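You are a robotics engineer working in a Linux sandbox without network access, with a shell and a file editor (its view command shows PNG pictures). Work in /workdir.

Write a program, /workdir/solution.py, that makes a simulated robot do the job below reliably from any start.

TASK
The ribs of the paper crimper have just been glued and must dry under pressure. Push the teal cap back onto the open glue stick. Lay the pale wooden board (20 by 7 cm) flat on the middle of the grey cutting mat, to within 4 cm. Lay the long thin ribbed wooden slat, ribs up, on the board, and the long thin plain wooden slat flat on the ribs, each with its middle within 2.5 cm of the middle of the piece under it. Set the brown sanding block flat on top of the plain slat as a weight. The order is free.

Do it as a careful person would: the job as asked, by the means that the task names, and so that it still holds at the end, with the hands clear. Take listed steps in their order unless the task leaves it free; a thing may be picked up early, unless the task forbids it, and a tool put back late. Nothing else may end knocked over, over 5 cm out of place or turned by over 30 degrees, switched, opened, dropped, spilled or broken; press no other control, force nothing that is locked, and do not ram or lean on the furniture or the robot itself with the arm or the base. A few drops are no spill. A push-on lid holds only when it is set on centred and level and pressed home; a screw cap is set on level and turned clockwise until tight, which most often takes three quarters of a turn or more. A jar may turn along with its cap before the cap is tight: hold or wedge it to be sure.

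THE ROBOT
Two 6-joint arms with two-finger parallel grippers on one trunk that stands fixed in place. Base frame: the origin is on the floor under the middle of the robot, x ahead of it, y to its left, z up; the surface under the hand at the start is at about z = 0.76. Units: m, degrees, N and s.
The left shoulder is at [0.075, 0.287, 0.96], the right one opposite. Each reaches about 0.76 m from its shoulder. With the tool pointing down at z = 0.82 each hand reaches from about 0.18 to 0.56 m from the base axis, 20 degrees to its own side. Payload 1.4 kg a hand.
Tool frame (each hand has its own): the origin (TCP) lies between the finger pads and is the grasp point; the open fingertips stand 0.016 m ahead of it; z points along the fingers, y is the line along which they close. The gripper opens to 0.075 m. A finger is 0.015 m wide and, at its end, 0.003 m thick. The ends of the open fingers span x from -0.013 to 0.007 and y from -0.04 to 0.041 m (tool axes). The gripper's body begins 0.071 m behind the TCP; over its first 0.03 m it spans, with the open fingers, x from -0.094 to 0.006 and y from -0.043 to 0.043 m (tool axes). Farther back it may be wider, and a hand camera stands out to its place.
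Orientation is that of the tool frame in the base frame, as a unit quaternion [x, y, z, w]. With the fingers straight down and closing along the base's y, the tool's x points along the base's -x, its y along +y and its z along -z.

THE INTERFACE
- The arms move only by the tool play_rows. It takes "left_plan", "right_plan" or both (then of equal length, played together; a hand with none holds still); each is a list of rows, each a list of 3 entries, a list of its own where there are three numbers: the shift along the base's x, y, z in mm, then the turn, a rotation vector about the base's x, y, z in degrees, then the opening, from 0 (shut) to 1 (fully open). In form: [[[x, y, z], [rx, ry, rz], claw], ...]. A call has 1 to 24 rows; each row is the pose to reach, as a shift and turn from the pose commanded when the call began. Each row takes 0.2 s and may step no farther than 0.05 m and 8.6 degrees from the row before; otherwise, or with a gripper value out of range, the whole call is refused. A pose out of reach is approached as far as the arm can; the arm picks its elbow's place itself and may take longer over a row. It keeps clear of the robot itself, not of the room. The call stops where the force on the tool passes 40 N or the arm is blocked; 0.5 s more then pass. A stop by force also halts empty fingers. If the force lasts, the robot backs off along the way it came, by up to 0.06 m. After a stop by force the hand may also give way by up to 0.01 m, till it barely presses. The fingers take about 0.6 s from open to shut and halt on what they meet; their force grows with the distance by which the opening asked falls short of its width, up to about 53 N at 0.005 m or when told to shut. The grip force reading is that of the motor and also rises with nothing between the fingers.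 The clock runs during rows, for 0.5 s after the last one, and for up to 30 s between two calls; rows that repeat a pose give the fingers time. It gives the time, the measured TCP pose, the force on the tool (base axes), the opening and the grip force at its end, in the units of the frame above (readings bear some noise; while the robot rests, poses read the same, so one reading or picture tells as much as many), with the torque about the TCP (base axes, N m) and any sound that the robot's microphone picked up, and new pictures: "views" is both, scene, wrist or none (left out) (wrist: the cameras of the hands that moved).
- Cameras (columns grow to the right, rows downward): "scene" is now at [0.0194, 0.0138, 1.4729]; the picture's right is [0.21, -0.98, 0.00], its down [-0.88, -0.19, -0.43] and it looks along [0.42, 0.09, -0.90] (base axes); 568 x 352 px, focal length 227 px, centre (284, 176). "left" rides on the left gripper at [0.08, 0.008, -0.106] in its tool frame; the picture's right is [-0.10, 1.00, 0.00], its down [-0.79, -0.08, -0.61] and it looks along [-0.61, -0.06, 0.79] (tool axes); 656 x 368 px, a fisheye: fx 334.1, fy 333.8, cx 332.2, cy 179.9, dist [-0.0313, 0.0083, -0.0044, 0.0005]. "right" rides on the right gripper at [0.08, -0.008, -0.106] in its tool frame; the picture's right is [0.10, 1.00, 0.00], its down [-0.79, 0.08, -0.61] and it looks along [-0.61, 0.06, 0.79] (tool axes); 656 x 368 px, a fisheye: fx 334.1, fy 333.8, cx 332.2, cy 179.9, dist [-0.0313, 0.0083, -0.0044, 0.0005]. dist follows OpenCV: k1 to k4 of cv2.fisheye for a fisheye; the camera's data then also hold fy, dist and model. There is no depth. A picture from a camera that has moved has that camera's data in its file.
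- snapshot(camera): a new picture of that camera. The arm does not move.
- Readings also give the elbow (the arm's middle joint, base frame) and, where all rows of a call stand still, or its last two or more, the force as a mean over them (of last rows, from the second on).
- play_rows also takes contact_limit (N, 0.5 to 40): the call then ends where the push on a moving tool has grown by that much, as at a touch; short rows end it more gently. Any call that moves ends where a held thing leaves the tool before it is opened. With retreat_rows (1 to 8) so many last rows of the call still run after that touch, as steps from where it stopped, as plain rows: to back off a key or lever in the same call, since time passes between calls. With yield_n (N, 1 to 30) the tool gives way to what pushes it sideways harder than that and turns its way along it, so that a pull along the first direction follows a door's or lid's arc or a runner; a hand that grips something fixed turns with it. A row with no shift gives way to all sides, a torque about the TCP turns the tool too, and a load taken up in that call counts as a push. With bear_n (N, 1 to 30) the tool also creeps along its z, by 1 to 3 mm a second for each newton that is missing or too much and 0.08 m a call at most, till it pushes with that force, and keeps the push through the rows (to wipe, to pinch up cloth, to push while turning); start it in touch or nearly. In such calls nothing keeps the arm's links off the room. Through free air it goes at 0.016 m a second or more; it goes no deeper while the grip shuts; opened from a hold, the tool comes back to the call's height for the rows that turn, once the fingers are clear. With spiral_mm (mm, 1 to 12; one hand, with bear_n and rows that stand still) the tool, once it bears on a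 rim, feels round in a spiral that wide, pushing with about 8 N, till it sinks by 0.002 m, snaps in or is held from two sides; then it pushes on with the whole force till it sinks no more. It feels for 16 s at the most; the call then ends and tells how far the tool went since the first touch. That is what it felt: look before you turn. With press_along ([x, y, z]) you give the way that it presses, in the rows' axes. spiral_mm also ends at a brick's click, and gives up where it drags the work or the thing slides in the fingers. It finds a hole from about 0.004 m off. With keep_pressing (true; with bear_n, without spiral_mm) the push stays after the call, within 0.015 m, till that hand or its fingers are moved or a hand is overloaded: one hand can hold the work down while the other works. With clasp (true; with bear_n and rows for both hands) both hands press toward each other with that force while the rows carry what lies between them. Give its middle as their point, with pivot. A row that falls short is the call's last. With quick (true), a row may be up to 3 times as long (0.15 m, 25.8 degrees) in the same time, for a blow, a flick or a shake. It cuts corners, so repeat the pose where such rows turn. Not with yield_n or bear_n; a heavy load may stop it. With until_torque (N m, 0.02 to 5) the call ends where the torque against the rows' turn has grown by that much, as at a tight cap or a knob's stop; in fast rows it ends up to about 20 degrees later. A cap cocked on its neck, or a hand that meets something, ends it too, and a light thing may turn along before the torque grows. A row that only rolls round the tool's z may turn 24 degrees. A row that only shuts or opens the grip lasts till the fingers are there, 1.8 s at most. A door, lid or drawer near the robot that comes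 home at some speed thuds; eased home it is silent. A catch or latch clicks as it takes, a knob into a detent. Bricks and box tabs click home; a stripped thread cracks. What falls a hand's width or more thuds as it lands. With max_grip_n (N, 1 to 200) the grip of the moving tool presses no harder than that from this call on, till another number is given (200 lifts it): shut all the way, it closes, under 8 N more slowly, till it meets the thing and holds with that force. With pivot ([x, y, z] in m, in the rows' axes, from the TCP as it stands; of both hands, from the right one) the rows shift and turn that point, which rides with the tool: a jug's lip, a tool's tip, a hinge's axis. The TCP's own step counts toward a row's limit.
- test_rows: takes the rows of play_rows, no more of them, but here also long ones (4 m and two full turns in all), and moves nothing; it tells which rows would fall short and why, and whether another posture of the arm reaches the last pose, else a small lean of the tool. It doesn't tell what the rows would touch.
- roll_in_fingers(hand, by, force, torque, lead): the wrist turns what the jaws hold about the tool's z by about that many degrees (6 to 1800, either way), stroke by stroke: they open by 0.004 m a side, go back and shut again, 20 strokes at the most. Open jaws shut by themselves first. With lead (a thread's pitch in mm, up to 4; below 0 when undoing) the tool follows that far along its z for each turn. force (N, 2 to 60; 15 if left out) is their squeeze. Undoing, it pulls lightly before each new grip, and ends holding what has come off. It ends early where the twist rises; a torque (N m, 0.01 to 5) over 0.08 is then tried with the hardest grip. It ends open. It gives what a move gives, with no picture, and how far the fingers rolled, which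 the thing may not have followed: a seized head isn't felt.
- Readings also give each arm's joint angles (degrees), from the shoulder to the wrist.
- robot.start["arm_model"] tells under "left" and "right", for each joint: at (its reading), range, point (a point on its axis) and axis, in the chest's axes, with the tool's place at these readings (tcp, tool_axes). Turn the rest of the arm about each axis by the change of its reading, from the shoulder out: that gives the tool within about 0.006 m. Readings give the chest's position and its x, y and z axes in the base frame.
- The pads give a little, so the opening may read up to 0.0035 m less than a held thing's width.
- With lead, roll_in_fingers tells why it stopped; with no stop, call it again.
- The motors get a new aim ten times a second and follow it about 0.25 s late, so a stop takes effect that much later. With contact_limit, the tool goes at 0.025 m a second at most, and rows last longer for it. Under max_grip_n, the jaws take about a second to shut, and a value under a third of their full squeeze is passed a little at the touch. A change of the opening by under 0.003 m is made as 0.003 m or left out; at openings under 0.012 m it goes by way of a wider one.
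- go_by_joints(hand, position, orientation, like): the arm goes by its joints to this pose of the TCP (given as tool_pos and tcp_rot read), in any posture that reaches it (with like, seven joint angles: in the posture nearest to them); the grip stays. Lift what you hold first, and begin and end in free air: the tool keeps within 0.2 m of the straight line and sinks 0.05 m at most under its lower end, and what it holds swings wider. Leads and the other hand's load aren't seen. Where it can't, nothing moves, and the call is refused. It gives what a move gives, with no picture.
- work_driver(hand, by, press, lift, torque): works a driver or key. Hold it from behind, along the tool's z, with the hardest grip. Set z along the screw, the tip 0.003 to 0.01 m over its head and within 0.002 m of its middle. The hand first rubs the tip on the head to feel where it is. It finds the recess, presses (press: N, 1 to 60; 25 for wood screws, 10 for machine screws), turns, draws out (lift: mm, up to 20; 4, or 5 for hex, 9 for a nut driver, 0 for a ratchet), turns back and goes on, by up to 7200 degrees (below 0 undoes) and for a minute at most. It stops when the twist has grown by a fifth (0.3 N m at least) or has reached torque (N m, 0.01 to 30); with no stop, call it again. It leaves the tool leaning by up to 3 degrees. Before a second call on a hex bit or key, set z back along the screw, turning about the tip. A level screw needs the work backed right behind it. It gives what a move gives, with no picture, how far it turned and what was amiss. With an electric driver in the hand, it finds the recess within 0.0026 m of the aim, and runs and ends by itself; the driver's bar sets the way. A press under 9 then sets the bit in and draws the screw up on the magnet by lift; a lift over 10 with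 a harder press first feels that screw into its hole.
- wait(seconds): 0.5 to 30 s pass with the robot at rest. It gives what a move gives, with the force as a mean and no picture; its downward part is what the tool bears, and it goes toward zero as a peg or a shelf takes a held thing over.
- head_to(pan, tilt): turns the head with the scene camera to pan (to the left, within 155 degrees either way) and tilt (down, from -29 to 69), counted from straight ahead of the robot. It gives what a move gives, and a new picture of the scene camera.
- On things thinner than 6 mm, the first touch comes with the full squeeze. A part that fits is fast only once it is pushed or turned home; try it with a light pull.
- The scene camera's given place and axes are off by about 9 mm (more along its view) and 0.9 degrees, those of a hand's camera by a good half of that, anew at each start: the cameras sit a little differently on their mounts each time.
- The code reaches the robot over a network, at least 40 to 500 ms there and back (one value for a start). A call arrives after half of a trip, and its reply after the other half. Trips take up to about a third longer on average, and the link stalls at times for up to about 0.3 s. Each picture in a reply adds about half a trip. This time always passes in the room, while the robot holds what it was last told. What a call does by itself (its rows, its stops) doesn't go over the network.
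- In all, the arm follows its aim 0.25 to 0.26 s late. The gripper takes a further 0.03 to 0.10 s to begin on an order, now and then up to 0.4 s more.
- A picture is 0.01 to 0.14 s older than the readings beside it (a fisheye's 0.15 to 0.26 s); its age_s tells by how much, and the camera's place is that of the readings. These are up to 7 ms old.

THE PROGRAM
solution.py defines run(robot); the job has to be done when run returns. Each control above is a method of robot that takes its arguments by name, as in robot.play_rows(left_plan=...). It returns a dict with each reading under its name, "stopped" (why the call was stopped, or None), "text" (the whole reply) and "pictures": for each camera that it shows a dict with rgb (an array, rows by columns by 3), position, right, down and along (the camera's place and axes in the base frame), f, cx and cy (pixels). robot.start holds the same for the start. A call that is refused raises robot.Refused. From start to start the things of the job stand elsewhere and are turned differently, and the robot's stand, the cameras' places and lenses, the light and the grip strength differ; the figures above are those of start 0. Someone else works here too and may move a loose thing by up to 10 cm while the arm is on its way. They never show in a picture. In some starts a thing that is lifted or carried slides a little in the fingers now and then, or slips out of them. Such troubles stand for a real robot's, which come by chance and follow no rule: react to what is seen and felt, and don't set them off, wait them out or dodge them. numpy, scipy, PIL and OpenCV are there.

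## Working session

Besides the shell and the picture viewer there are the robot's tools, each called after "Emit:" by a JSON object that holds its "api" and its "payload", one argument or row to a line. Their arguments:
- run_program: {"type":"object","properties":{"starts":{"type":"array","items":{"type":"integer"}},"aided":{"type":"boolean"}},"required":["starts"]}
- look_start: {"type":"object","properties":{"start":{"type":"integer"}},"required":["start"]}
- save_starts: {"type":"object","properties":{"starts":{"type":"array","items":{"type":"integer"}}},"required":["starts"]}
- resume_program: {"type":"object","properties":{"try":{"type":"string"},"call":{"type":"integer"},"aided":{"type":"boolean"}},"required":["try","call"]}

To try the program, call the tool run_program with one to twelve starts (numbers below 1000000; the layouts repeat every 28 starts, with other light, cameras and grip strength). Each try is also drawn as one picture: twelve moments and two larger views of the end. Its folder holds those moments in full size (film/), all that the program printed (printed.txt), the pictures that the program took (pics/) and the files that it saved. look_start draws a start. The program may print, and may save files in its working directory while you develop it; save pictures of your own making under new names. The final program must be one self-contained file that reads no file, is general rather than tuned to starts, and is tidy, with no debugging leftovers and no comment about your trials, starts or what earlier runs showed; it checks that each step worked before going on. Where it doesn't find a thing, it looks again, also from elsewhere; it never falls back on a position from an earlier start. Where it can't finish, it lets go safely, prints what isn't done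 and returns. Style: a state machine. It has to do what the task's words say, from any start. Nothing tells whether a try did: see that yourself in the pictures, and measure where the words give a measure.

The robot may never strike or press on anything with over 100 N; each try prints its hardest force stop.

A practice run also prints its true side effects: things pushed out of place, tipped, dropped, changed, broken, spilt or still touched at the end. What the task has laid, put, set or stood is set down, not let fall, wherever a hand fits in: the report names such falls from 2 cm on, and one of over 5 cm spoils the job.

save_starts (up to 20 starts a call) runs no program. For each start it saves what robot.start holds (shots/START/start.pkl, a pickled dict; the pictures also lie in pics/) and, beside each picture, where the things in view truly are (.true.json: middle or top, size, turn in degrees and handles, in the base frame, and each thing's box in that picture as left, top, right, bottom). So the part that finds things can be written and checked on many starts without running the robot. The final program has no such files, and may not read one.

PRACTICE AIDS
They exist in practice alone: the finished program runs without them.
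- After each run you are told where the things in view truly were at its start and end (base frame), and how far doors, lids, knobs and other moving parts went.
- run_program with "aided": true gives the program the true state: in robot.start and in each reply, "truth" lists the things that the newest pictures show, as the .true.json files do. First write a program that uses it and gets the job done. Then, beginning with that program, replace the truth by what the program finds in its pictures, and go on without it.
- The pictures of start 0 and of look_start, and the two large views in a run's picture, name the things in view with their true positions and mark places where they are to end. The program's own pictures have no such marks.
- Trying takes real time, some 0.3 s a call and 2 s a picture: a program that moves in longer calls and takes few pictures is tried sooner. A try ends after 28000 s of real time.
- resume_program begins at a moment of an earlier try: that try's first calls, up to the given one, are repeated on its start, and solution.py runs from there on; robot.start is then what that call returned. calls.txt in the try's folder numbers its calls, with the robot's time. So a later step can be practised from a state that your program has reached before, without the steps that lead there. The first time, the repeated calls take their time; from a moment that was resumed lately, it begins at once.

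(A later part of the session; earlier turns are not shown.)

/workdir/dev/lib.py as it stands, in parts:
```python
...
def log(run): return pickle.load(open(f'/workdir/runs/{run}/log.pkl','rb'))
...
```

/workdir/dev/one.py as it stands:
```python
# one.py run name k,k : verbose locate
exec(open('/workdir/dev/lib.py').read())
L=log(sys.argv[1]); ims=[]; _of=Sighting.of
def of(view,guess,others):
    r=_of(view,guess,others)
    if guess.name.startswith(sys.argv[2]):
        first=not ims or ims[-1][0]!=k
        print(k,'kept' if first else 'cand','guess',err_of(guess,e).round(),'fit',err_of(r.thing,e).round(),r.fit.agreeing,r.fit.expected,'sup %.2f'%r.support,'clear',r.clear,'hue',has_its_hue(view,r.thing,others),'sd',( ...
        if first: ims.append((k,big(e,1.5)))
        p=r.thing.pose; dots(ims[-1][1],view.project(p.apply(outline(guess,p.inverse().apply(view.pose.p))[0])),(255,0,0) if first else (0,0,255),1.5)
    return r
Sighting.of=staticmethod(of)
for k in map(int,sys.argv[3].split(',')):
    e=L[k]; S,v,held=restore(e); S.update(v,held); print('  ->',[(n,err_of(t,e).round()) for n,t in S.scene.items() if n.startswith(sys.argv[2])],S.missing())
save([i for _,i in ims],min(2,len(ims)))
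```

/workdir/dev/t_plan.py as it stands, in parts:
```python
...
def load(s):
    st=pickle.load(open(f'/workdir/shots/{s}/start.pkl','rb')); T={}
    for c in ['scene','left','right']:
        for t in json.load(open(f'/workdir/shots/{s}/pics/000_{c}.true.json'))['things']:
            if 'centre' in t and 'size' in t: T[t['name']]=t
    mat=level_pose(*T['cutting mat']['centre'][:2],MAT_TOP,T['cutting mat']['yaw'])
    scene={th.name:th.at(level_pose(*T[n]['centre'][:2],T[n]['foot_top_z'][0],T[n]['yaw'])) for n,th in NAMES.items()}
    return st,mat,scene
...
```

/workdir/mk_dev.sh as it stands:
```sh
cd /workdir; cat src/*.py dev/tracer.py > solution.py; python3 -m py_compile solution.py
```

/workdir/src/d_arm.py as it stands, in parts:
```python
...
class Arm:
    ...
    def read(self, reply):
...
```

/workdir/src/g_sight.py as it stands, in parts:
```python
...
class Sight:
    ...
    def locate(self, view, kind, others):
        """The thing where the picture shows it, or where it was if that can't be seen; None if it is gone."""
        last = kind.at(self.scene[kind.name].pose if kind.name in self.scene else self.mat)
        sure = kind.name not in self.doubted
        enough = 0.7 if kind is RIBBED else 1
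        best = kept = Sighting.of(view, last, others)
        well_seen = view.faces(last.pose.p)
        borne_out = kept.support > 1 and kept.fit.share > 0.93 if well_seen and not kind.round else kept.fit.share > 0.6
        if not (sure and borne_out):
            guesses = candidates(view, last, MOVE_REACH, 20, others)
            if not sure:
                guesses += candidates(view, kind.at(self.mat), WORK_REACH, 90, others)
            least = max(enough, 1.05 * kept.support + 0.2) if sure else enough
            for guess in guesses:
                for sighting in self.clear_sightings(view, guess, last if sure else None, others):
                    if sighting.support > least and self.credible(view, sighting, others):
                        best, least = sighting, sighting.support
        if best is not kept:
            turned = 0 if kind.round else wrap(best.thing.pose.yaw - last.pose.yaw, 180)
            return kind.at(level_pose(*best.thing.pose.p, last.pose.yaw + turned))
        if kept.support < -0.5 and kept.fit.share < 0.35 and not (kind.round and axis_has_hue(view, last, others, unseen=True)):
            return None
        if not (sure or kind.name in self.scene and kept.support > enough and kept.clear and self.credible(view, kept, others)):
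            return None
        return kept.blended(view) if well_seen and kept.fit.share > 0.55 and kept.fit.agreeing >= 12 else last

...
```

```bash
cd /workdir && python3 - <<'EOF'
def sub(f,a,b):
    s=open(f).read(); assert s.count(a)==1,(f,a,s.count(a)); open(f,'w').write(s.replace(a,b))
sub('src/g_sight.py','''            least = max(enough, 1.05 * kept.support + 0.2) if sure else enough
''','''            least = max(1.6 if kind.round else enough, 1.05 * kept.support + 0.2) if sure else enough
''')
EOF
python3 dev/one.py 026_start63 glue 48,54 | cut -c1-150; sh mk_dev.sh
```

```text
48 kept guess [ 0. -0.  0.  0.  0.] fit [-0. -1.  0.  0.  0.] 0 0 sup 0.00 clear False hue False sd [1000. 1000.]
48 cand guess [ 30. -26.   0.   0.   0.] fit [ 26. -29.   0.   0.   0.] 8 9 sup 0.56 clear False hue False sd [995.9  44.8]
48 cand guess [ 45. -41.   0.   0.   0.] fit [ 42. -46.   0.   0.   0.] 13 13 sup 1.04 clear True hue True sd [1.3 0.2]
48 cand guess [17. -9.  0.  0.  0.] fit [ 12. -13.   0.   0.   0.] 6 7 sup 0.40 clear False hue False sd [994.   44.9]
48 cand guess [-2. 15.  0.  0.  0.] fit [-11.  11.   0.   0.   0.] 0 0 sup 0.00 clear False hue False sd [1000. 1000.]
  -> [('glue stick', array([ 0., -0.,  0.,  0.,  0.]))] []
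54 kept guess [ 42. -46.   0.   0.   0.] fit [ 42. -46.   0.   0.   0.] 0 68 sup -5.44 clear False hue False sd [1000. 1000.]
54 cand guess [8. 5. 0. 0. 0.] fit [-0.  0.  0.  0.  0.] 51 68 sup 2.72 clear True hue True sd [0.2 0.3]
54 cand guess [ -7. -10.   0.   0.   0.] fit [-0.  0.  0.  0.  0.] 51 68 sup 2.72 clear True hue True sd [0.2 0.3]
54 cand guess [21. 22.  0.  0.  0.] fit [21. 15.  0.  0.  0.] 21 60 sup -1.44 clear False hue True sd [0.3 0.8]
54 cand guess [  42. -233.   -2.    0.    0.] fit [  48. -243.   -2.    0.    0.] 15 68 sup -3.04 clear False hue False sd [0.8 0.7]
  -> [('glue stick', array([-0.,  0.,  0.,  0.,  0.]))] []
```

Emit:
{"api": "run_program", "payload": {
  "starts": [90,91,92,93,94,95,96,97,98,99,100,101],
  "aided": true
}}

```text
start 90: the program ran to its end; ended at 456 s after 229 calls; force stops 0; side effects: none; picture: runs/027_start90/film.png
truly, at the start (base frame, m): glue stick middle [0.316, -0.077, 0.806], turned -98.0 degrees; scrap board middle [0.46, -0.238, 0.768], turned -107.0 degrees; cutting mat top [0.482, -0.088, 0.762], turned -45.0 degrees; three-rib crimper slat middle [0.577, -0.325, 0.762], turned 45.0 degrees; spare slat middle [0.369, 0.075, 0.762], turned 45.0 degrees; sanding block middle [0.564, -0.045, 0.777], turned 40.0 degrees; glue stick cap middle [0.297, -0.127, 0.774], turned -45.0 degrees; cutting mat middle [0.482, -0.088, 0.761], turned -45.0 degrees
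truly, at the end (base frame, m): glue stick middle [0.317, -0.077, 0.806], turned -99.0 degrees; scrap board middle [0.472, -0.098, 0.768], turned -50.0 degrees; cutting mat top [0.482, -0.088, 0.762], turned -45.0 degrees; three-rib crimper slat middle [0.472, -0.098, 0.776], turned -50.0 degrees; spare slat middle [0.473, -0.098, 0.78], turned 130.0 degrees; sanding block middle [0.472, -0.097, 0.797], turned -50.0 degrees; glue stick cap middle [0.317, -0.077, 0.844], turned -89.0 degrees; cutting mat middle [0.482, -0.088, 0.761], turned -45.0 degrees
truly, parts that move: pen button slides from 0 (shut) to 5 (open) mm: -0 at the start, -0 to -0 on the way, -0 at the end; spring clamp arm turns from 0 (shut) to 36 (open) degrees: -0 at the start, -0 to -0 on the way, -0 at the end; spring clamp arm turns from 0 (shut) to 36 (open) degrees: -0 at the start, -0 to -0 on the way, -0 at the end; spring clamp arm turns from 0 (shut) to 36 (open) degrees: -0 at the start, -0 to -0 on the way, -0 at the end
Done: the cap is on, and the board, both slats and the block are stacked on the mat.

start 91: the program ran to its end; ended at 526 s after 231 calls; force stops 0; side effects: none; picture: runs/027_start91/film.png
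truly, at the start (base frame, m): glue stick middle [0.313, -0.06, 0.806], turned -43.0 degrees; scrap board middle [0.533, -0.096, 0.768], turned 105.0 degrees; cutting mat top [0.552, -0.017, 0.762], turned -45.0 degrees; three-rib crimper slat middle [0.678, -0.294, 0.762], turned 45.0 degrees; spare slat middle [0.346, 0.062, 0.762], turned 45.0 degrees; sanding block middle [0.6, 0.157, 0.777], turned 126.0 degrees; glue stick cap middle [0.368, -0.056, 0.774], turned -45.0 degrees; cutting mat middle [0.552, -0.017, 0.761], turned -45.0 degrees
truly, at the end (base frame, m): glue stick middle [0.313, -0.06, 0.806], turned -43.0 degrees; scrap board middle [0.551, -0.017, 0.768], turned 159.0 degrees; cutting mat top [0.552, -0.017, 0.762], turned -45.0 degrees; three-rib crimper slat middle [0.55, -0.016, 0.776], turned -21.0 degrees; spare slat middle [0.552, -0.016, 0.78], turned -21.0 degrees; sanding block middle [0.552, -0.016, 0.797], turned 159.0 degrees; glue stick cap middle [0.313, -0.06, 0.844], turned -16.0 degrees
truly, parts that move: pen button slides from 0 (shut) to 5 (open) mm: -0 at the start, -0 to -0 on the way, -0 at the end; spring clamp arm turns from 0 (shut) to 36 (open) degrees: -0 at the start, -0 to -0 on the way, -0 at the end; spring clamp arm turns from 0 (shut) to 36 (open) degrees: -0 at the start, -0 to -0 on the way, -0 at the end; spring clamp arm turns from 0 (shut) to 36 (open) degrees: -0 at the start, -0 to -0 on the way, -0 at the end
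Done: the cap is on, and the board, both slats and the block are stacked on the mat.

start 92: the program ran to its end; ended at 670 s after 321 calls; force stops 0; side effects: none; picture: runs/027_start92/film.png
truly, at the start (base frame, m): glue stick middle [0.503, -0.003, 0.806], turned -44.0 degrees; scrap board middle [0.474, -0.114, 0.768], turned 154.0 degrees; cutting mat top [0.517, 0.019, 0.762], turned -45.0 degrees; three-rib crimper slat middle [0.68, -0.186, 0.762], turned 45.0 degrees; spare slat middle [0.312, 0.093, 0.762], turned 45.0 degrees; sanding block middle [0.574, 0.085, 0.777], turned -177.0 degrees; glue stick cap middle [0.332, -0.021, 0.774], turned -45.0 degrees; cutting mat middle [0.517, 0.019, 0.761], turned -45.0 degrees
truly, at the end (base frame, m): glue stick middle [0.485, -0.037, 0.806], turned -59.0 degrees; scrap board middle [0.517, 0.018, 0.768], turned 170.0 degrees; cutting mat top [0.517, 0.019, 0.762], turned -45.0 degrees; three-rib crimper slat middle [0.517, 0.017, 0.776], turned -10.0 degrees; spare slat middle [0.516, 0.016, 0.78], turned -11.0 degrees; sanding block middle [0.516, 0.017, 0.797], turned 169.0 degrees; glue stick cap middle [0.485, -0.037, 0.844], turned -121.0 degrees
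truly, parts that move: pen button slides from 0 (shut) to 5 (open) mm: -0 at the start, -0 to -0 on the way, -0 at the end; spring clamp arm turns from 0 (shut) to 36 (open) degrees: -0 at the start, -0 to -0 on the way, -0 at the end; spring clamp arm turns from 0 (shut) to 36 (open) degrees: -0 at the start, -0 to -0 on the way, -0 at the end; spring clamp arm turns from 0 (shut) to 36 (open) degrees: -0 at the start, -0 to -0 on the way, -0 at the end
Done: the cap is on, and the board, both slats and the block are stacked on the mat.

start 93: the program ran to its end; ended at 411 s after 224 calls; force stops 0; side effects: none; picture: runs/027_start93/film.png
truly, at the start (base frame, m): glue stick middle [0.321, -0.075, 0.806], turned -129.0 degrees; scrap board middle [0.456, -0.143, 0.768], turned -141.0 degrees; cutting mat top [0.517, 0.019, 0.762], turned -45.0 degrees; three-rib crimper slat middle [0.771, -0.111, 0.762], turned 45.0 degrees; spare slat middle [0.286, 0.138, 0.762], turned 45.0 degrees; sanding block middle [0.578, 0.12, 0.777], turned 102.0 degrees; glue stick cap middle [0.332, -0.021, 0.774], turned -45.0 degrees; cutting mat middle [0.517, 0.019, 0.761], turned -45.0 degrees
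truly, at the end (base frame, m): glue stick middle [0.321, -0.075, 0.806], turned -129.0 degrees; scrap board middle [0.517, 0.018, 0.768], turned 170.0 degrees; cutting mat top [0.517, 0.019, 0.762], turned -45.0 degrees; three-rib crimper slat middle [0.517, 0.018, 0.776], turned -10.0 degrees; spare slat middle [0.517, 0.017, 0.78], turned 169.0 degrees; sanding block middle [0.515, 0.018, 0.797], turned 170.0 degrees; glue stick cap middle [0.321, -0.075, 0.844], turned -60.0 degrees
truly, parts that move: pen button slides from 0 (shut) to 5 (open) mm: -0 at the start, -0 to -0 on the way, -0 at the end; spring clamp arm turns from 0 (shut) to 36 (open) degrees: -0 at the start, -0 to -0 on the way, -0 at the end; spring clamp arm turns from 0 (shut) to 36 (open) degrees: -0 at the start, -0 to -0 on the way, -0 at the end; spring clamp arm turns from 0 (shut) to 36 (open) degrees: -0 at the start, -0 to -0 on the way, -0 at the end
Done: the cap is on, and the board, both slats and the block are stacked on the mat.

start 94: the program ran to its end; ended at 398 s after 216 calls; force stops 0; side effects: none; picture: runs/027_start94/film.png
truly, at the start (base frame, m): glue stick middle [0.385, 0.021, 0.806], turned 3.0 degrees; scrap board middle [0.491, -0.086, 0.768], turned -142.0 degrees; cutting mat top [0.482, 0.054, 0.762], turned -45.0 degrees; three-rib crimper slat middle [0.692, -0.052, 0.762], turned 45.0 degrees; spare slat middle [0.314, 0.242, 0.762], turned 45.0 degrees; sanding block middle [0.566, 0.131, 0.777], turned 176.0 degrees; glue stick cap middle [0.297, 0.014, 0.774], turned -45.0 degrees; cutting mat middle [0.482, 0.054, 0.761], turned -45.0 degrees
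truly, at the end (base frame, m): glue stick middle [0.386, 0.021, 0.806], turned 3.0 degrees; scrap board middle [0.48, 0.038, 0.768], turned -71.0 degrees; cutting mat top [0.482, 0.054, 0.762], turned -45.0 degrees; three-rib crimper slat middle [0.478, 0.036, 0.776], turned 110.0 degrees; spare slat middle [0.479, 0.037, 0.78], turned -71.0 degrees; sanding block middle [0.479, 0.035, 0.797], turned 109.0 degrees; glue stick cap middle [0.386, 0.021, 0.844], turned -76.0 degrees
truly, parts that move: pen button slides from 0 (shut) to 5 (open) mm: -0 at the start, -0 to -0 on the way, -0 at the end; spring clamp arm turns from 0 (shut) to 36 (open) degrees: -0 at the start, -0 to -0 on the way, -0 at the end; spring clamp arm turns from 0 (shut) to 36 (open) degrees: -0 at the start, -0 to -0 on the way, -0 at the end; spring clamp arm turns from 0 (shut) to 36 (open) degrees: -0 at the start, -0 to -0 on the way, -0 at the end
Done: the cap is on, and the board, both slats and the block are stacked on the mat.

start 95: the program ran to its end; ended at 473 s after 206 calls; force stops 0; side effects: none; picture: runs/027_start95/film.png
truly, at the start (base frame, m): glue stick middle [0.351, -0.095, 0.806], turned -158.0 degrees; scrap board middle [0.492, -0.116, 0.768], turned 32.0 degrees; cutting mat top [0.482, -0.017, 0.762], turned -45.0 degrees; three-rib crimper slat middle [0.705, -0.091, 0.762], turned 45.0 degrees; spare slat middle [0.337, 0.185, 0.762], turned 45.0 degrees; sanding block middle [0.467, 0.074, 0.777], turned -96.0 degrees; glue stick cap middle [0.297, -0.057, 0.774], turned -45.0 degrees; cutting mat middle [0.482, -0.017, 0.761], turned -45.0 degrees; ballpoint pen middle [0.665, -0.406, 0.768], turned -144.0 degrees
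truly, at the end (base frame, m): glue stick middle [0.351, -0.095, 0.806], turned -158.0 degrees; scrap board middle [0.461, -0.036, 0.768], turned -9.0 degrees; three-rib crimper slat middle [0.46, -0.035, 0.776], turned -9.0 degrees; spare slat middle [0.461, -0.035, 0.78], turned -9.0 degrees; sanding block middle [0.458, -0.035, 0.797], turned -9.0 degrees; glue stick cap middle [0.351, -0.095, 0.844], turned -120.0 degrees
truly, parts that move: pen button slides from 0 (shut) to 5 (open) mm: -0 at the start, -0 to -0 on the way, -0 at the end; spring clamp arm turns from 0 (shut) to 36 (open) degrees: -0 at the start, -0 to -0 on the way, -0 at the end
Done: the cap is on, and the board, both slats and the block are stacked on the mat.

start 96: the program ran to its end; ended at 544 s after 270 calls; force stops 0; side effects: none; picture: runs/027_start96/film.png
truly, at the start (base frame, m): glue stick middle [0.45, 0.127, 0.806], turned -83.0 degrees; scrap board middle [0.424, -0.134, 0.768], turned 144.0 degrees; cutting mat top [0.482, -0.017, 0.762], turned -45.0 degrees; three-rib crimper slat middle [0.681, -0.135, 0.762], turned 45.0 degrees; spare slat middle [0.348, 0.249, 0.762], turned 45.0 degrees; sanding block middle [0.498, 0.024, 0.777], turned -73.0 degrees; glue stick cap middle [0.297, -0.056, 0.774], turned -45.0 degrees; cutting mat middle [0.482, -0.017, 0.761], turned -45.0 degrees; finished prop bag middle [0.637, 0.495, 0.783]
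truly, at the end (base frame, m): glue stick middle [0.45, 0.128, 0.806], turned -83.0 degrees; scrap board middle [0.481, -0.017, 0.768], turned -180.0 degrees; cutting mat top [0.482, -0.017, 0.762], turned -45.0 degrees; three-rib crimper slat middle [0.48, -0.014, 0.776], turned 0.0 degrees; spare slat middle [0.48, -0.015, 0.78], turned 0.0 degrees; sanding block middle [0.478, -0.015, 0.797], turned 0.0 degrees; glue stick cap middle [0.45, 0.128, 0.844], turned -30.0 degrees; pen button middle [0.612, -0.445, 0.767], slid to -0.0 (shut 0.0, open 0.005)
truly, parts that move: pen button slides from 0 (shut) to 5 (open) mm: -0 at the start, -0 to -0 on the way, -0 at the end; spring clamp arm turns from 0 (shut) to 36 (open) degrees: -0 at the start, -0 to -0 on the way, -0 at the end; spring clamp arm turns from 0 (shut) to 36 (open) degrees: -0 at the start, -0 to -0 on the way, -0 at the end; spring clamp arm turns from 0 (shut) to 36 (open) degrees: -0 at the start, -0 to -0 on the way, -0 at the end
CARRY: the right arm was stopped: stopped in row 7 (right hand): the held thing left the tool; the commanded pose is now the measured one
Done: the cap is on, and the board, both slats and the block are stacked on the mat.

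start 97: the program ran to its end; ended at 481 s after 257 calls; force stops 0; side effects: none; picture: runs/027_start97/film.png
truly, at the start (base frame, m): glue stick middle [0.349, 0.069, 0.806], turned -72.0 degrees; scrap board middle [0.388, -0.141, 0.768], turned -15.0 degrees; cutting mat top [0.446, 0.019, 0.762], turned -45.0 degrees; three-rib crimper slat middle [0.704, -0.146, 0.762], turned 45.0 degrees; spare slat middle [0.245, 0.104, 0.762], turned 45.0 degrees; sanding block middle [0.469, 0.089, 0.777], turned 142.0 degrees; glue stick cap middle [0.262, -0.021, 0.774], turned -45.0 degrees; cutting mat middle [0.446, 0.019, 0.761], turned -45.0 degrees
truly, at the end (base frame, m): glue stick middle [0.349, 0.069, 0.806], turned -72.0 degrees; scrap board middle [0.445, 0.017, 0.768], turned 30.0 degrees; three-rib crimper slat middle [0.445, 0.018, 0.776], turned 30.0 degrees; spare slat middle [0.447, 0.017, 0.78], turned -150.0 degrees; sanding block middle [0.443, 0.015, 0.797], turned -151.0 degrees; pen button middle [0.576, -0.409, 0.767], slid to -0.0 (shut 0.0, open 0.005); glue stick cap middle [0.349, 0.069, 0.844], turned -91.0 degrees; finished prop bag middle [0.601, 0.531, 0.783]; ballpoint pen middle [0.63, -0.37, 0.768], turned -144.0 degrees
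truly, parts that move: pen button slides from 0 (shut) to 5 (open) mm: -0 at the start, -0 to -0 on the way, -0 at the end; spring clamp arm turns from 0 (shut) to 36 (open) degrees: -0 at the start, -0 to -0 on the way, -0 at the end; spring clamp arm turns from 0 (shut) to 36 (open) degrees: -0 at the start, -0 to -0 on the way, -0 at the end; spring clamp arm turns from 0 (shut) to 36 (open) degrees: -0 at the start, -0 to -0 on the way, -0 at the end
Done: the cap is on, and the board, both slats and the block are stacked on the mat.

start 98: the program ran to its end; ended at 472 s after 260 calls; force stops 0; side effects: none; picture: runs/027_start98/film.png
truly, at the start (base frame, m): glue stick middle [0.415, 0.029, 0.806], turned -59.0 degrees; scrap board middle [0.494, -0.153, 0.768], turned -112.0 degrees; cutting mat top [0.517, 0.019, 0.762], turned -45.0 degrees; three-rib crimper slat middle [0.772, -0.161, 0.762], turned 45.0 degrees; spare slat middle [0.43, 0.228, 0.762], turned 45.0 degrees; sanding block middle [0.602, 0.157, 0.777], turned 83.0 degrees; glue stick cap middle [0.332, -0.021, 0.774], turned -45.0 degrees; cutting mat middle [0.517, 0.019, 0.761], turned -45.0 degrees
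truly, at the end (base frame, m): glue stick middle [0.415, 0.029, 0.806], turned -59.0 degrees; scrap board middle [0.525, 0.008, 0.768], turned -160.0 degrees; three-rib crimper slat middle [0.527, 0.01, 0.776], turned 20.0 degrees; spare slat middle [0.527, 0.009, 0.78], turned 20.0 degrees; sanding block middle [0.525, 0.01, 0.797], turned -160.0 degrees
truly, parts that move: pen button slides from 0 (shut) to 5 (open) mm: -0 at the start, -0 to -0 on the way, -0 at the end; spring clamp arm turns from 0 (shut) to 36 (open) degrees: -0 at the start, -0 to -0 on the way, -0 at the end; spring clamp arm turns from 0 (shut) to 36 (open) degrees: -0 at the start, -0 to -0 on the way, -0 at the end; spring clamp arm turns from 0 (shut) to 36 (open) degrees: -0 at the start, -0 to -0 on the way, -0 at the end
Done: the cap is on, and the board, both slats and the block are stacked on the mat.

start 99: the program ran to its end; ended at 414 s after 219 calls; force stops 0; side effects: none; picture: runs/027_start99/film.png
truly, at the start (base frame, m): glue stick middle [0.449, 0.151, 0.806], turned 60.0 degrees; scrap board middle [0.507, -0.051, 0.768], turned -148.0 degrees; cutting mat top [0.517, 0.019, 0.762], turned -45.0 degrees; three-rib crimper slat middle [0.739, -0.04, 0.762], turned 45.0 degrees; spare slat middle [0.392, 0.202, 0.762], turned 45.0 degrees; sanding block middle [0.591, 0.169, 0.777], turned 145.0 degrees; glue stick cap middle [0.332, -0.021, 0.774], turned -45.0 degrees; cutting mat middle [0.517, 0.019, 0.761], turned -45.0 degrees
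truly, at the end (base frame, m): glue stick middle [0.449, 0.151, 0.806], turned 60.0 degrees; scrap board middle [0.516, 0.02, 0.768], turned 180.0 degrees; cutting mat top [0.517, 0.019, 0.762], turned -45.0 degrees; three-rib crimper slat middle [0.517, 0.02, 0.776], turned 0.0 degrees; spare slat middle [0.516, 0.02, 0.78], turned 0.0 degrees; sanding block middle [0.515, 0.02, 0.797], turned -180.0 degrees; glue stick cap middle [0.449, 0.151, 0.844], turned -44.0 degrees
truly, parts that move: pen button slides from 0 (shut) to 5 (open) mm: -0 at the start, -0 to -0 on the way, -0 at the end; spring clamp arm turns from 0 (shut) to 36 (open) degrees: -0 at the start, -0 to -0 on the way, -0 at the end; spring clamp arm turns from 0 (shut) to 36 (open) degrees: -0 at the start, -0 to -0 on the way, -0 at the end
Done: the cap is on, and the board, both slats and the block are stacked on the mat.

start 100: the program ran to its end; ended at 499 s after 258 calls; force stops 0; side effects: none; picture: runs/027_start100/film.png
truly, at the start (base frame, m): glue stick middle [0.47, -0.025, 0.806], turned 40.0 degrees; scrap board middle [0.51, -0.166, 0.768], turned 33.0 degrees; cutting mat top [0.517, -0.052, 0.762], turned -45.0 degrees; three-rib crimper slat middle [0.707, -0.151, 0.762], turned 45.0 degrees; spare slat middle [0.354, 0.139, 0.762], turned 45.0 degrees; sanding block middle [0.503, 0.082, 0.777], turned 144.0 degrees; glue stick cap middle [0.332, -0.092, 0.774], turned -45.0 degrees; cutting mat middle [0.517, -0.052, 0.761], turned -45.0 degrees
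truly, at the end (base frame, m): glue stick middle [0.463, 0.012, 0.806], turned 33.0 degrees; scrap board middle [0.535, -0.071, 0.768], turned 10.0 degrees; cutting mat top [0.517, -0.052, 0.762], turned -45.0 degrees; three-rib crimper slat middle [0.533, -0.07, 0.776], turned 10.0 degrees; spare slat middle [0.531, -0.072, 0.78], turned 10.0 degrees; sanding block middle [0.532, -0.072, 0.797], turned -170.0 degrees; glue stick cap middle [0.463, 0.012, 0.844], turned -7.0 degrees
truly, parts that move: pen button slides from 0 (shut) to 5 (open) mm: -0 at the start, -0 to -0 on the way, -0 at the end; spring clamp arm turns from 0 (shut) to 36 (open) degrees: -0 at the start, -0 to -0 on the way, -0 at the end; spring clamp arm turns from 0 (shut) to 36 (open) degrees: -0 at the start, -0 to -0 on the way, -0 at the end; spring clamp arm turns from 0 (shut) to 36 (open) degrees: -0 at the start, -0 to -0 on the way, -0 at the end
Done: the cap is on, and the board, both slats and the block are stacked on the mat.

start 101: the program ran to its end; ended at 443 s after 213 calls; force stops 0; side effects: none; picture: runs/027_start101/film.png
truly, at the start (base frame, m): glue stick middle [0.399, -0.004, 0.806], turned 69.0 degrees; scrap board middle [0.506, -0.175, 0.768], turned 81.0 degrees; cutting mat top [0.482, -0.088, 0.762], turned -45.0 degrees; three-rib crimper slat middle [0.663, -0.356, 0.762], turned 45.0 degrees; spare slat middle [0.298, 0.026, 0.762], turned 45.0 degrees; sanding block middle [0.505, 0.064, 0.777], turned 106.0 degrees; glue stick cap middle [0.297, -0.127, 0.774], turned -45.0 degrees; cutting mat middle [0.482, -0.088, 0.761], turned -45.0 degrees; finished prop bag middle [0.637, 0.424, 0.783]
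truly, at the end (base frame, m): glue stick middle [0.399, -0.004, 0.806], turned 69.0 degrees; scrap board middle [0.481, -0.113, 0.768], turned -9.0 degrees; three-rib crimper slat middle [0.482, -0.112, 0.776], turned -9.0 degrees; spare slat middle [0.479, -0.113, 0.78], turned -9.0 degrees; sanding block middle [0.478, -0.114, 0.797], turned 170.0 degrees; glue stick cap middle [0.399, -0.004, 0.844], turned 14.0 degrees; cutting mat middle [0.482, -0.088, 0.761], turned -45.0 degrees
truly, parts that move: pen button slides from 0 (shut) to 5 (open) mm: -0 at the start, -0 to -0 on the way, -0 at the end; spring clamp arm turns from 0 (shut) to 36 (open) degrees: -0 at the start, -0 to -0 on the way, -0 at the end; spring clamp arm turns from 0 (shut) to 36 (open) degrees: -0 at the start, -0 to -0 on the way, -0 at the end; spring clamp arm turns from 0 (shut) to 36 (open) degrees: -0 at the start, -0 to -0 on the way, -0 at the end
Done: the cap is on, and the board, both slats and the block are stacked on the mat.
```

```bash
cd /workdir; for r in runs/027_*; do echo "$r: $(grep -c '^==' $r/out.txt) transfers; $(grep 'disturbed\|^!!' $r/out.txt | tr -s ' ' | cut -c1-90 | tr '\n' ';') maxj $(grep -o ' j[0-9.]*' $r/out.txt | tail -n +5 | tr -d ' j' | sort -n | tail -2 | tr '\n' ' ') doubts $(grep -c "\['" $r/out.txt)"; done; grep -h -A3 'left the tool' runs/027_start96/out.txt | cut -c1-200 | head; python3 -c "
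import cv2;i=cv2.imread('runs/027_start98/film.png');print(i.shape);h=i.shape[0];cv2.imwrite('/tmp/m.png',cv2.resize(i,None,fx=.8,fy=.8,interpolation=cv2.INTER_AREA))"
```

```text
runs/027_start100: 7 transfers;  disturbed [('board', 80)]; maxj 3.0 3.6  doubts 5
runs/027_start101: 5 transfers;  maxj 3.1 3.2  doubts 0
runs/027_start90: 6 transfers;  disturbed [('cap', 52)]; maxj 2.0 2.1  doubts 6
runs/027_start91: 5 transfers;  maxj 3.3 3.9  doubts 6
runs/027_start92: 9 transfers;  disturbed [('ribbed slat', 86)]; maxj 2.4 3.1  doubts 0
runs/027_start93: 5 transfers;  maxj 2.4 2.8  doubts 2
runs/027_start94: 5 transfers;  maxj 2.6 3.5  doubts 0
runs/027_start95: 6 transfers;  disturbed [('ribbed slat', 12)]; maxj 2.5 2.6  doubts 0
runs/027_start96: 7 transfers; !! carry Trouble('the right arm was stopped: stopped in row 7 (right hand): the held thing; maxj 3.3 3.8  doubts 0
runs/027_start97: 6 transfers;  maxj 2.8 2.9  doubts 0
runs/027_start98: 6 transfers;  maxj 2.4 2.4  doubts 2
runs/027_start99: 5 transfers;  maxj 3.2 4.3  doubts 0
   HEARD/STOP carry None stopped in row 7 (right hand): the held thing left the tool; the commanded pose is now the measured one 244.1 [array([-0.2,  0. , -0.1]), array([0.5, 0. , 0.7])] [0.0749, 0.0]
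!! carry Trouble('the right arm was stopped: stopped in row 7 (right hand): the held thing left the tool; the commanded pose is now the measured one') call 114
   look 24 s surve  ~board22 
== board right tilt 14 lean 0 off -3 cost 0.1 [ 0.434 -0.102  0.762] -23 -> [ 0.474 -0.026  0.762] 0 89s t=258 call 120
   look 25 r appro 351/363 j0.4 *board[-0.5 -0.4  0.  -0.1  0. ] 
(1000, 1280, 3)
```

View /tmp/m.png

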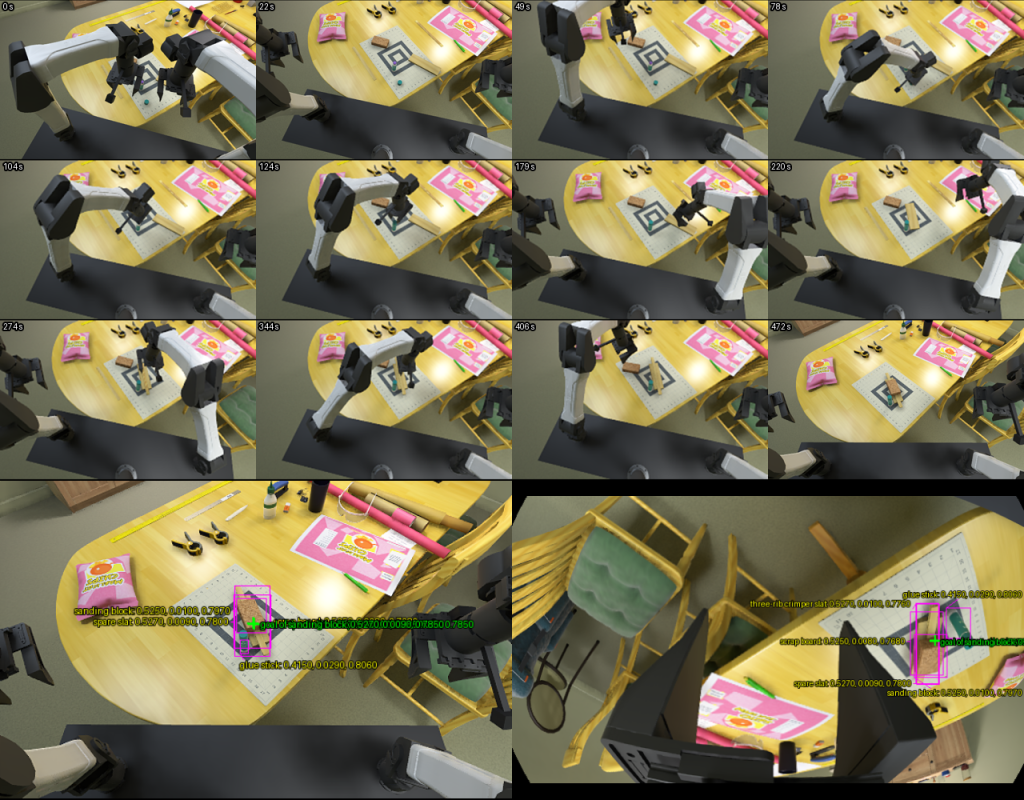

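```bash
cd /workdir && cat > dev/summ.sh <<'EOF'
for r in runs/$1_*; do echo "$r: $(grep -c '^==' $r/out.txt) transfers; $(grep 'disturbed\|^!!' $r/out.txt | tr -s ' ' | cut -c1-110 | tr '\n' ';') maxj $(grep -o ' j[0-9.]*' $r/out.txt | tail -n +5 | tr -d ' j' | sort -n | tail -2 | tr '\n' ' ') doubts $(grep -c "\['" $r/out.txt)"; done
EOF
python3 -c "
import pickle;L=pickle.load(open('runs/027_start98/log.pkl','rb'));T=L[-1]['T'];print(T['glue stick cap']['centre'],T['glue stick']['centre'])"; grep -h "\['" runs/027_start{90,91,93,98,100}/out.txt | cut -c1-140
```

```text
[0.415, 0.029, 0.844] [0.415, 0.029, 0.806]
   look 0 s surve  cap[21. 48.  0.  0.  0.] ['glue stick']
   look 1 s surve  cap[21. 48.  0.  0.  0.] ['glue stick']
   look 2 s surve  cap[21. 48.  0.  0.  0.] ['glue stick']
   look 3 s surve  cap[21. 48.  0.  0.  0.] ['glue stick']
   look 4 s surve  cap[21. 48.  0.  0.  0.] ['glue stick']
   look 5 r searc 317/340 j22.6 cap[21. 48.  0.  0.  0.] ['glue stick']
   look 0 s surve  cap[-52.  -8.   0.   0.   0.] ['glue stick']
   look 1 s surve  cap[-52.  -8.   0.   0.   0.] ['glue stick']
   look 2 s surve  cap[-52.  -8.   0.   0.   0.] ['glue stick']
   look 3 s surve  cap[-52.  -8.   0.   0.   0.] ['glue stick']
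   look 4 s surve  cap[-52.  -8.   0.   0.   0.] ['glue stick']
   look 5 r searc 345/346 j49.8 cap[-52.  -8.   0.   0.   0.] ['glue stick']
   look 0 s surve  ['glue stick']
   look 1 s surve  ['glue stick']
   look 0 s surve  ['glue stick']
   look 1 s surve  ['glue stick']
   look 0 s surve  ['ribbed slat']
   look 1 s surve  ['ribbed slat']
   look 2 s surve  ['ribbed slat']
   look 3 s surve  ['ribbed slat']
   look 4 s surve  ['ribbed slat']
```

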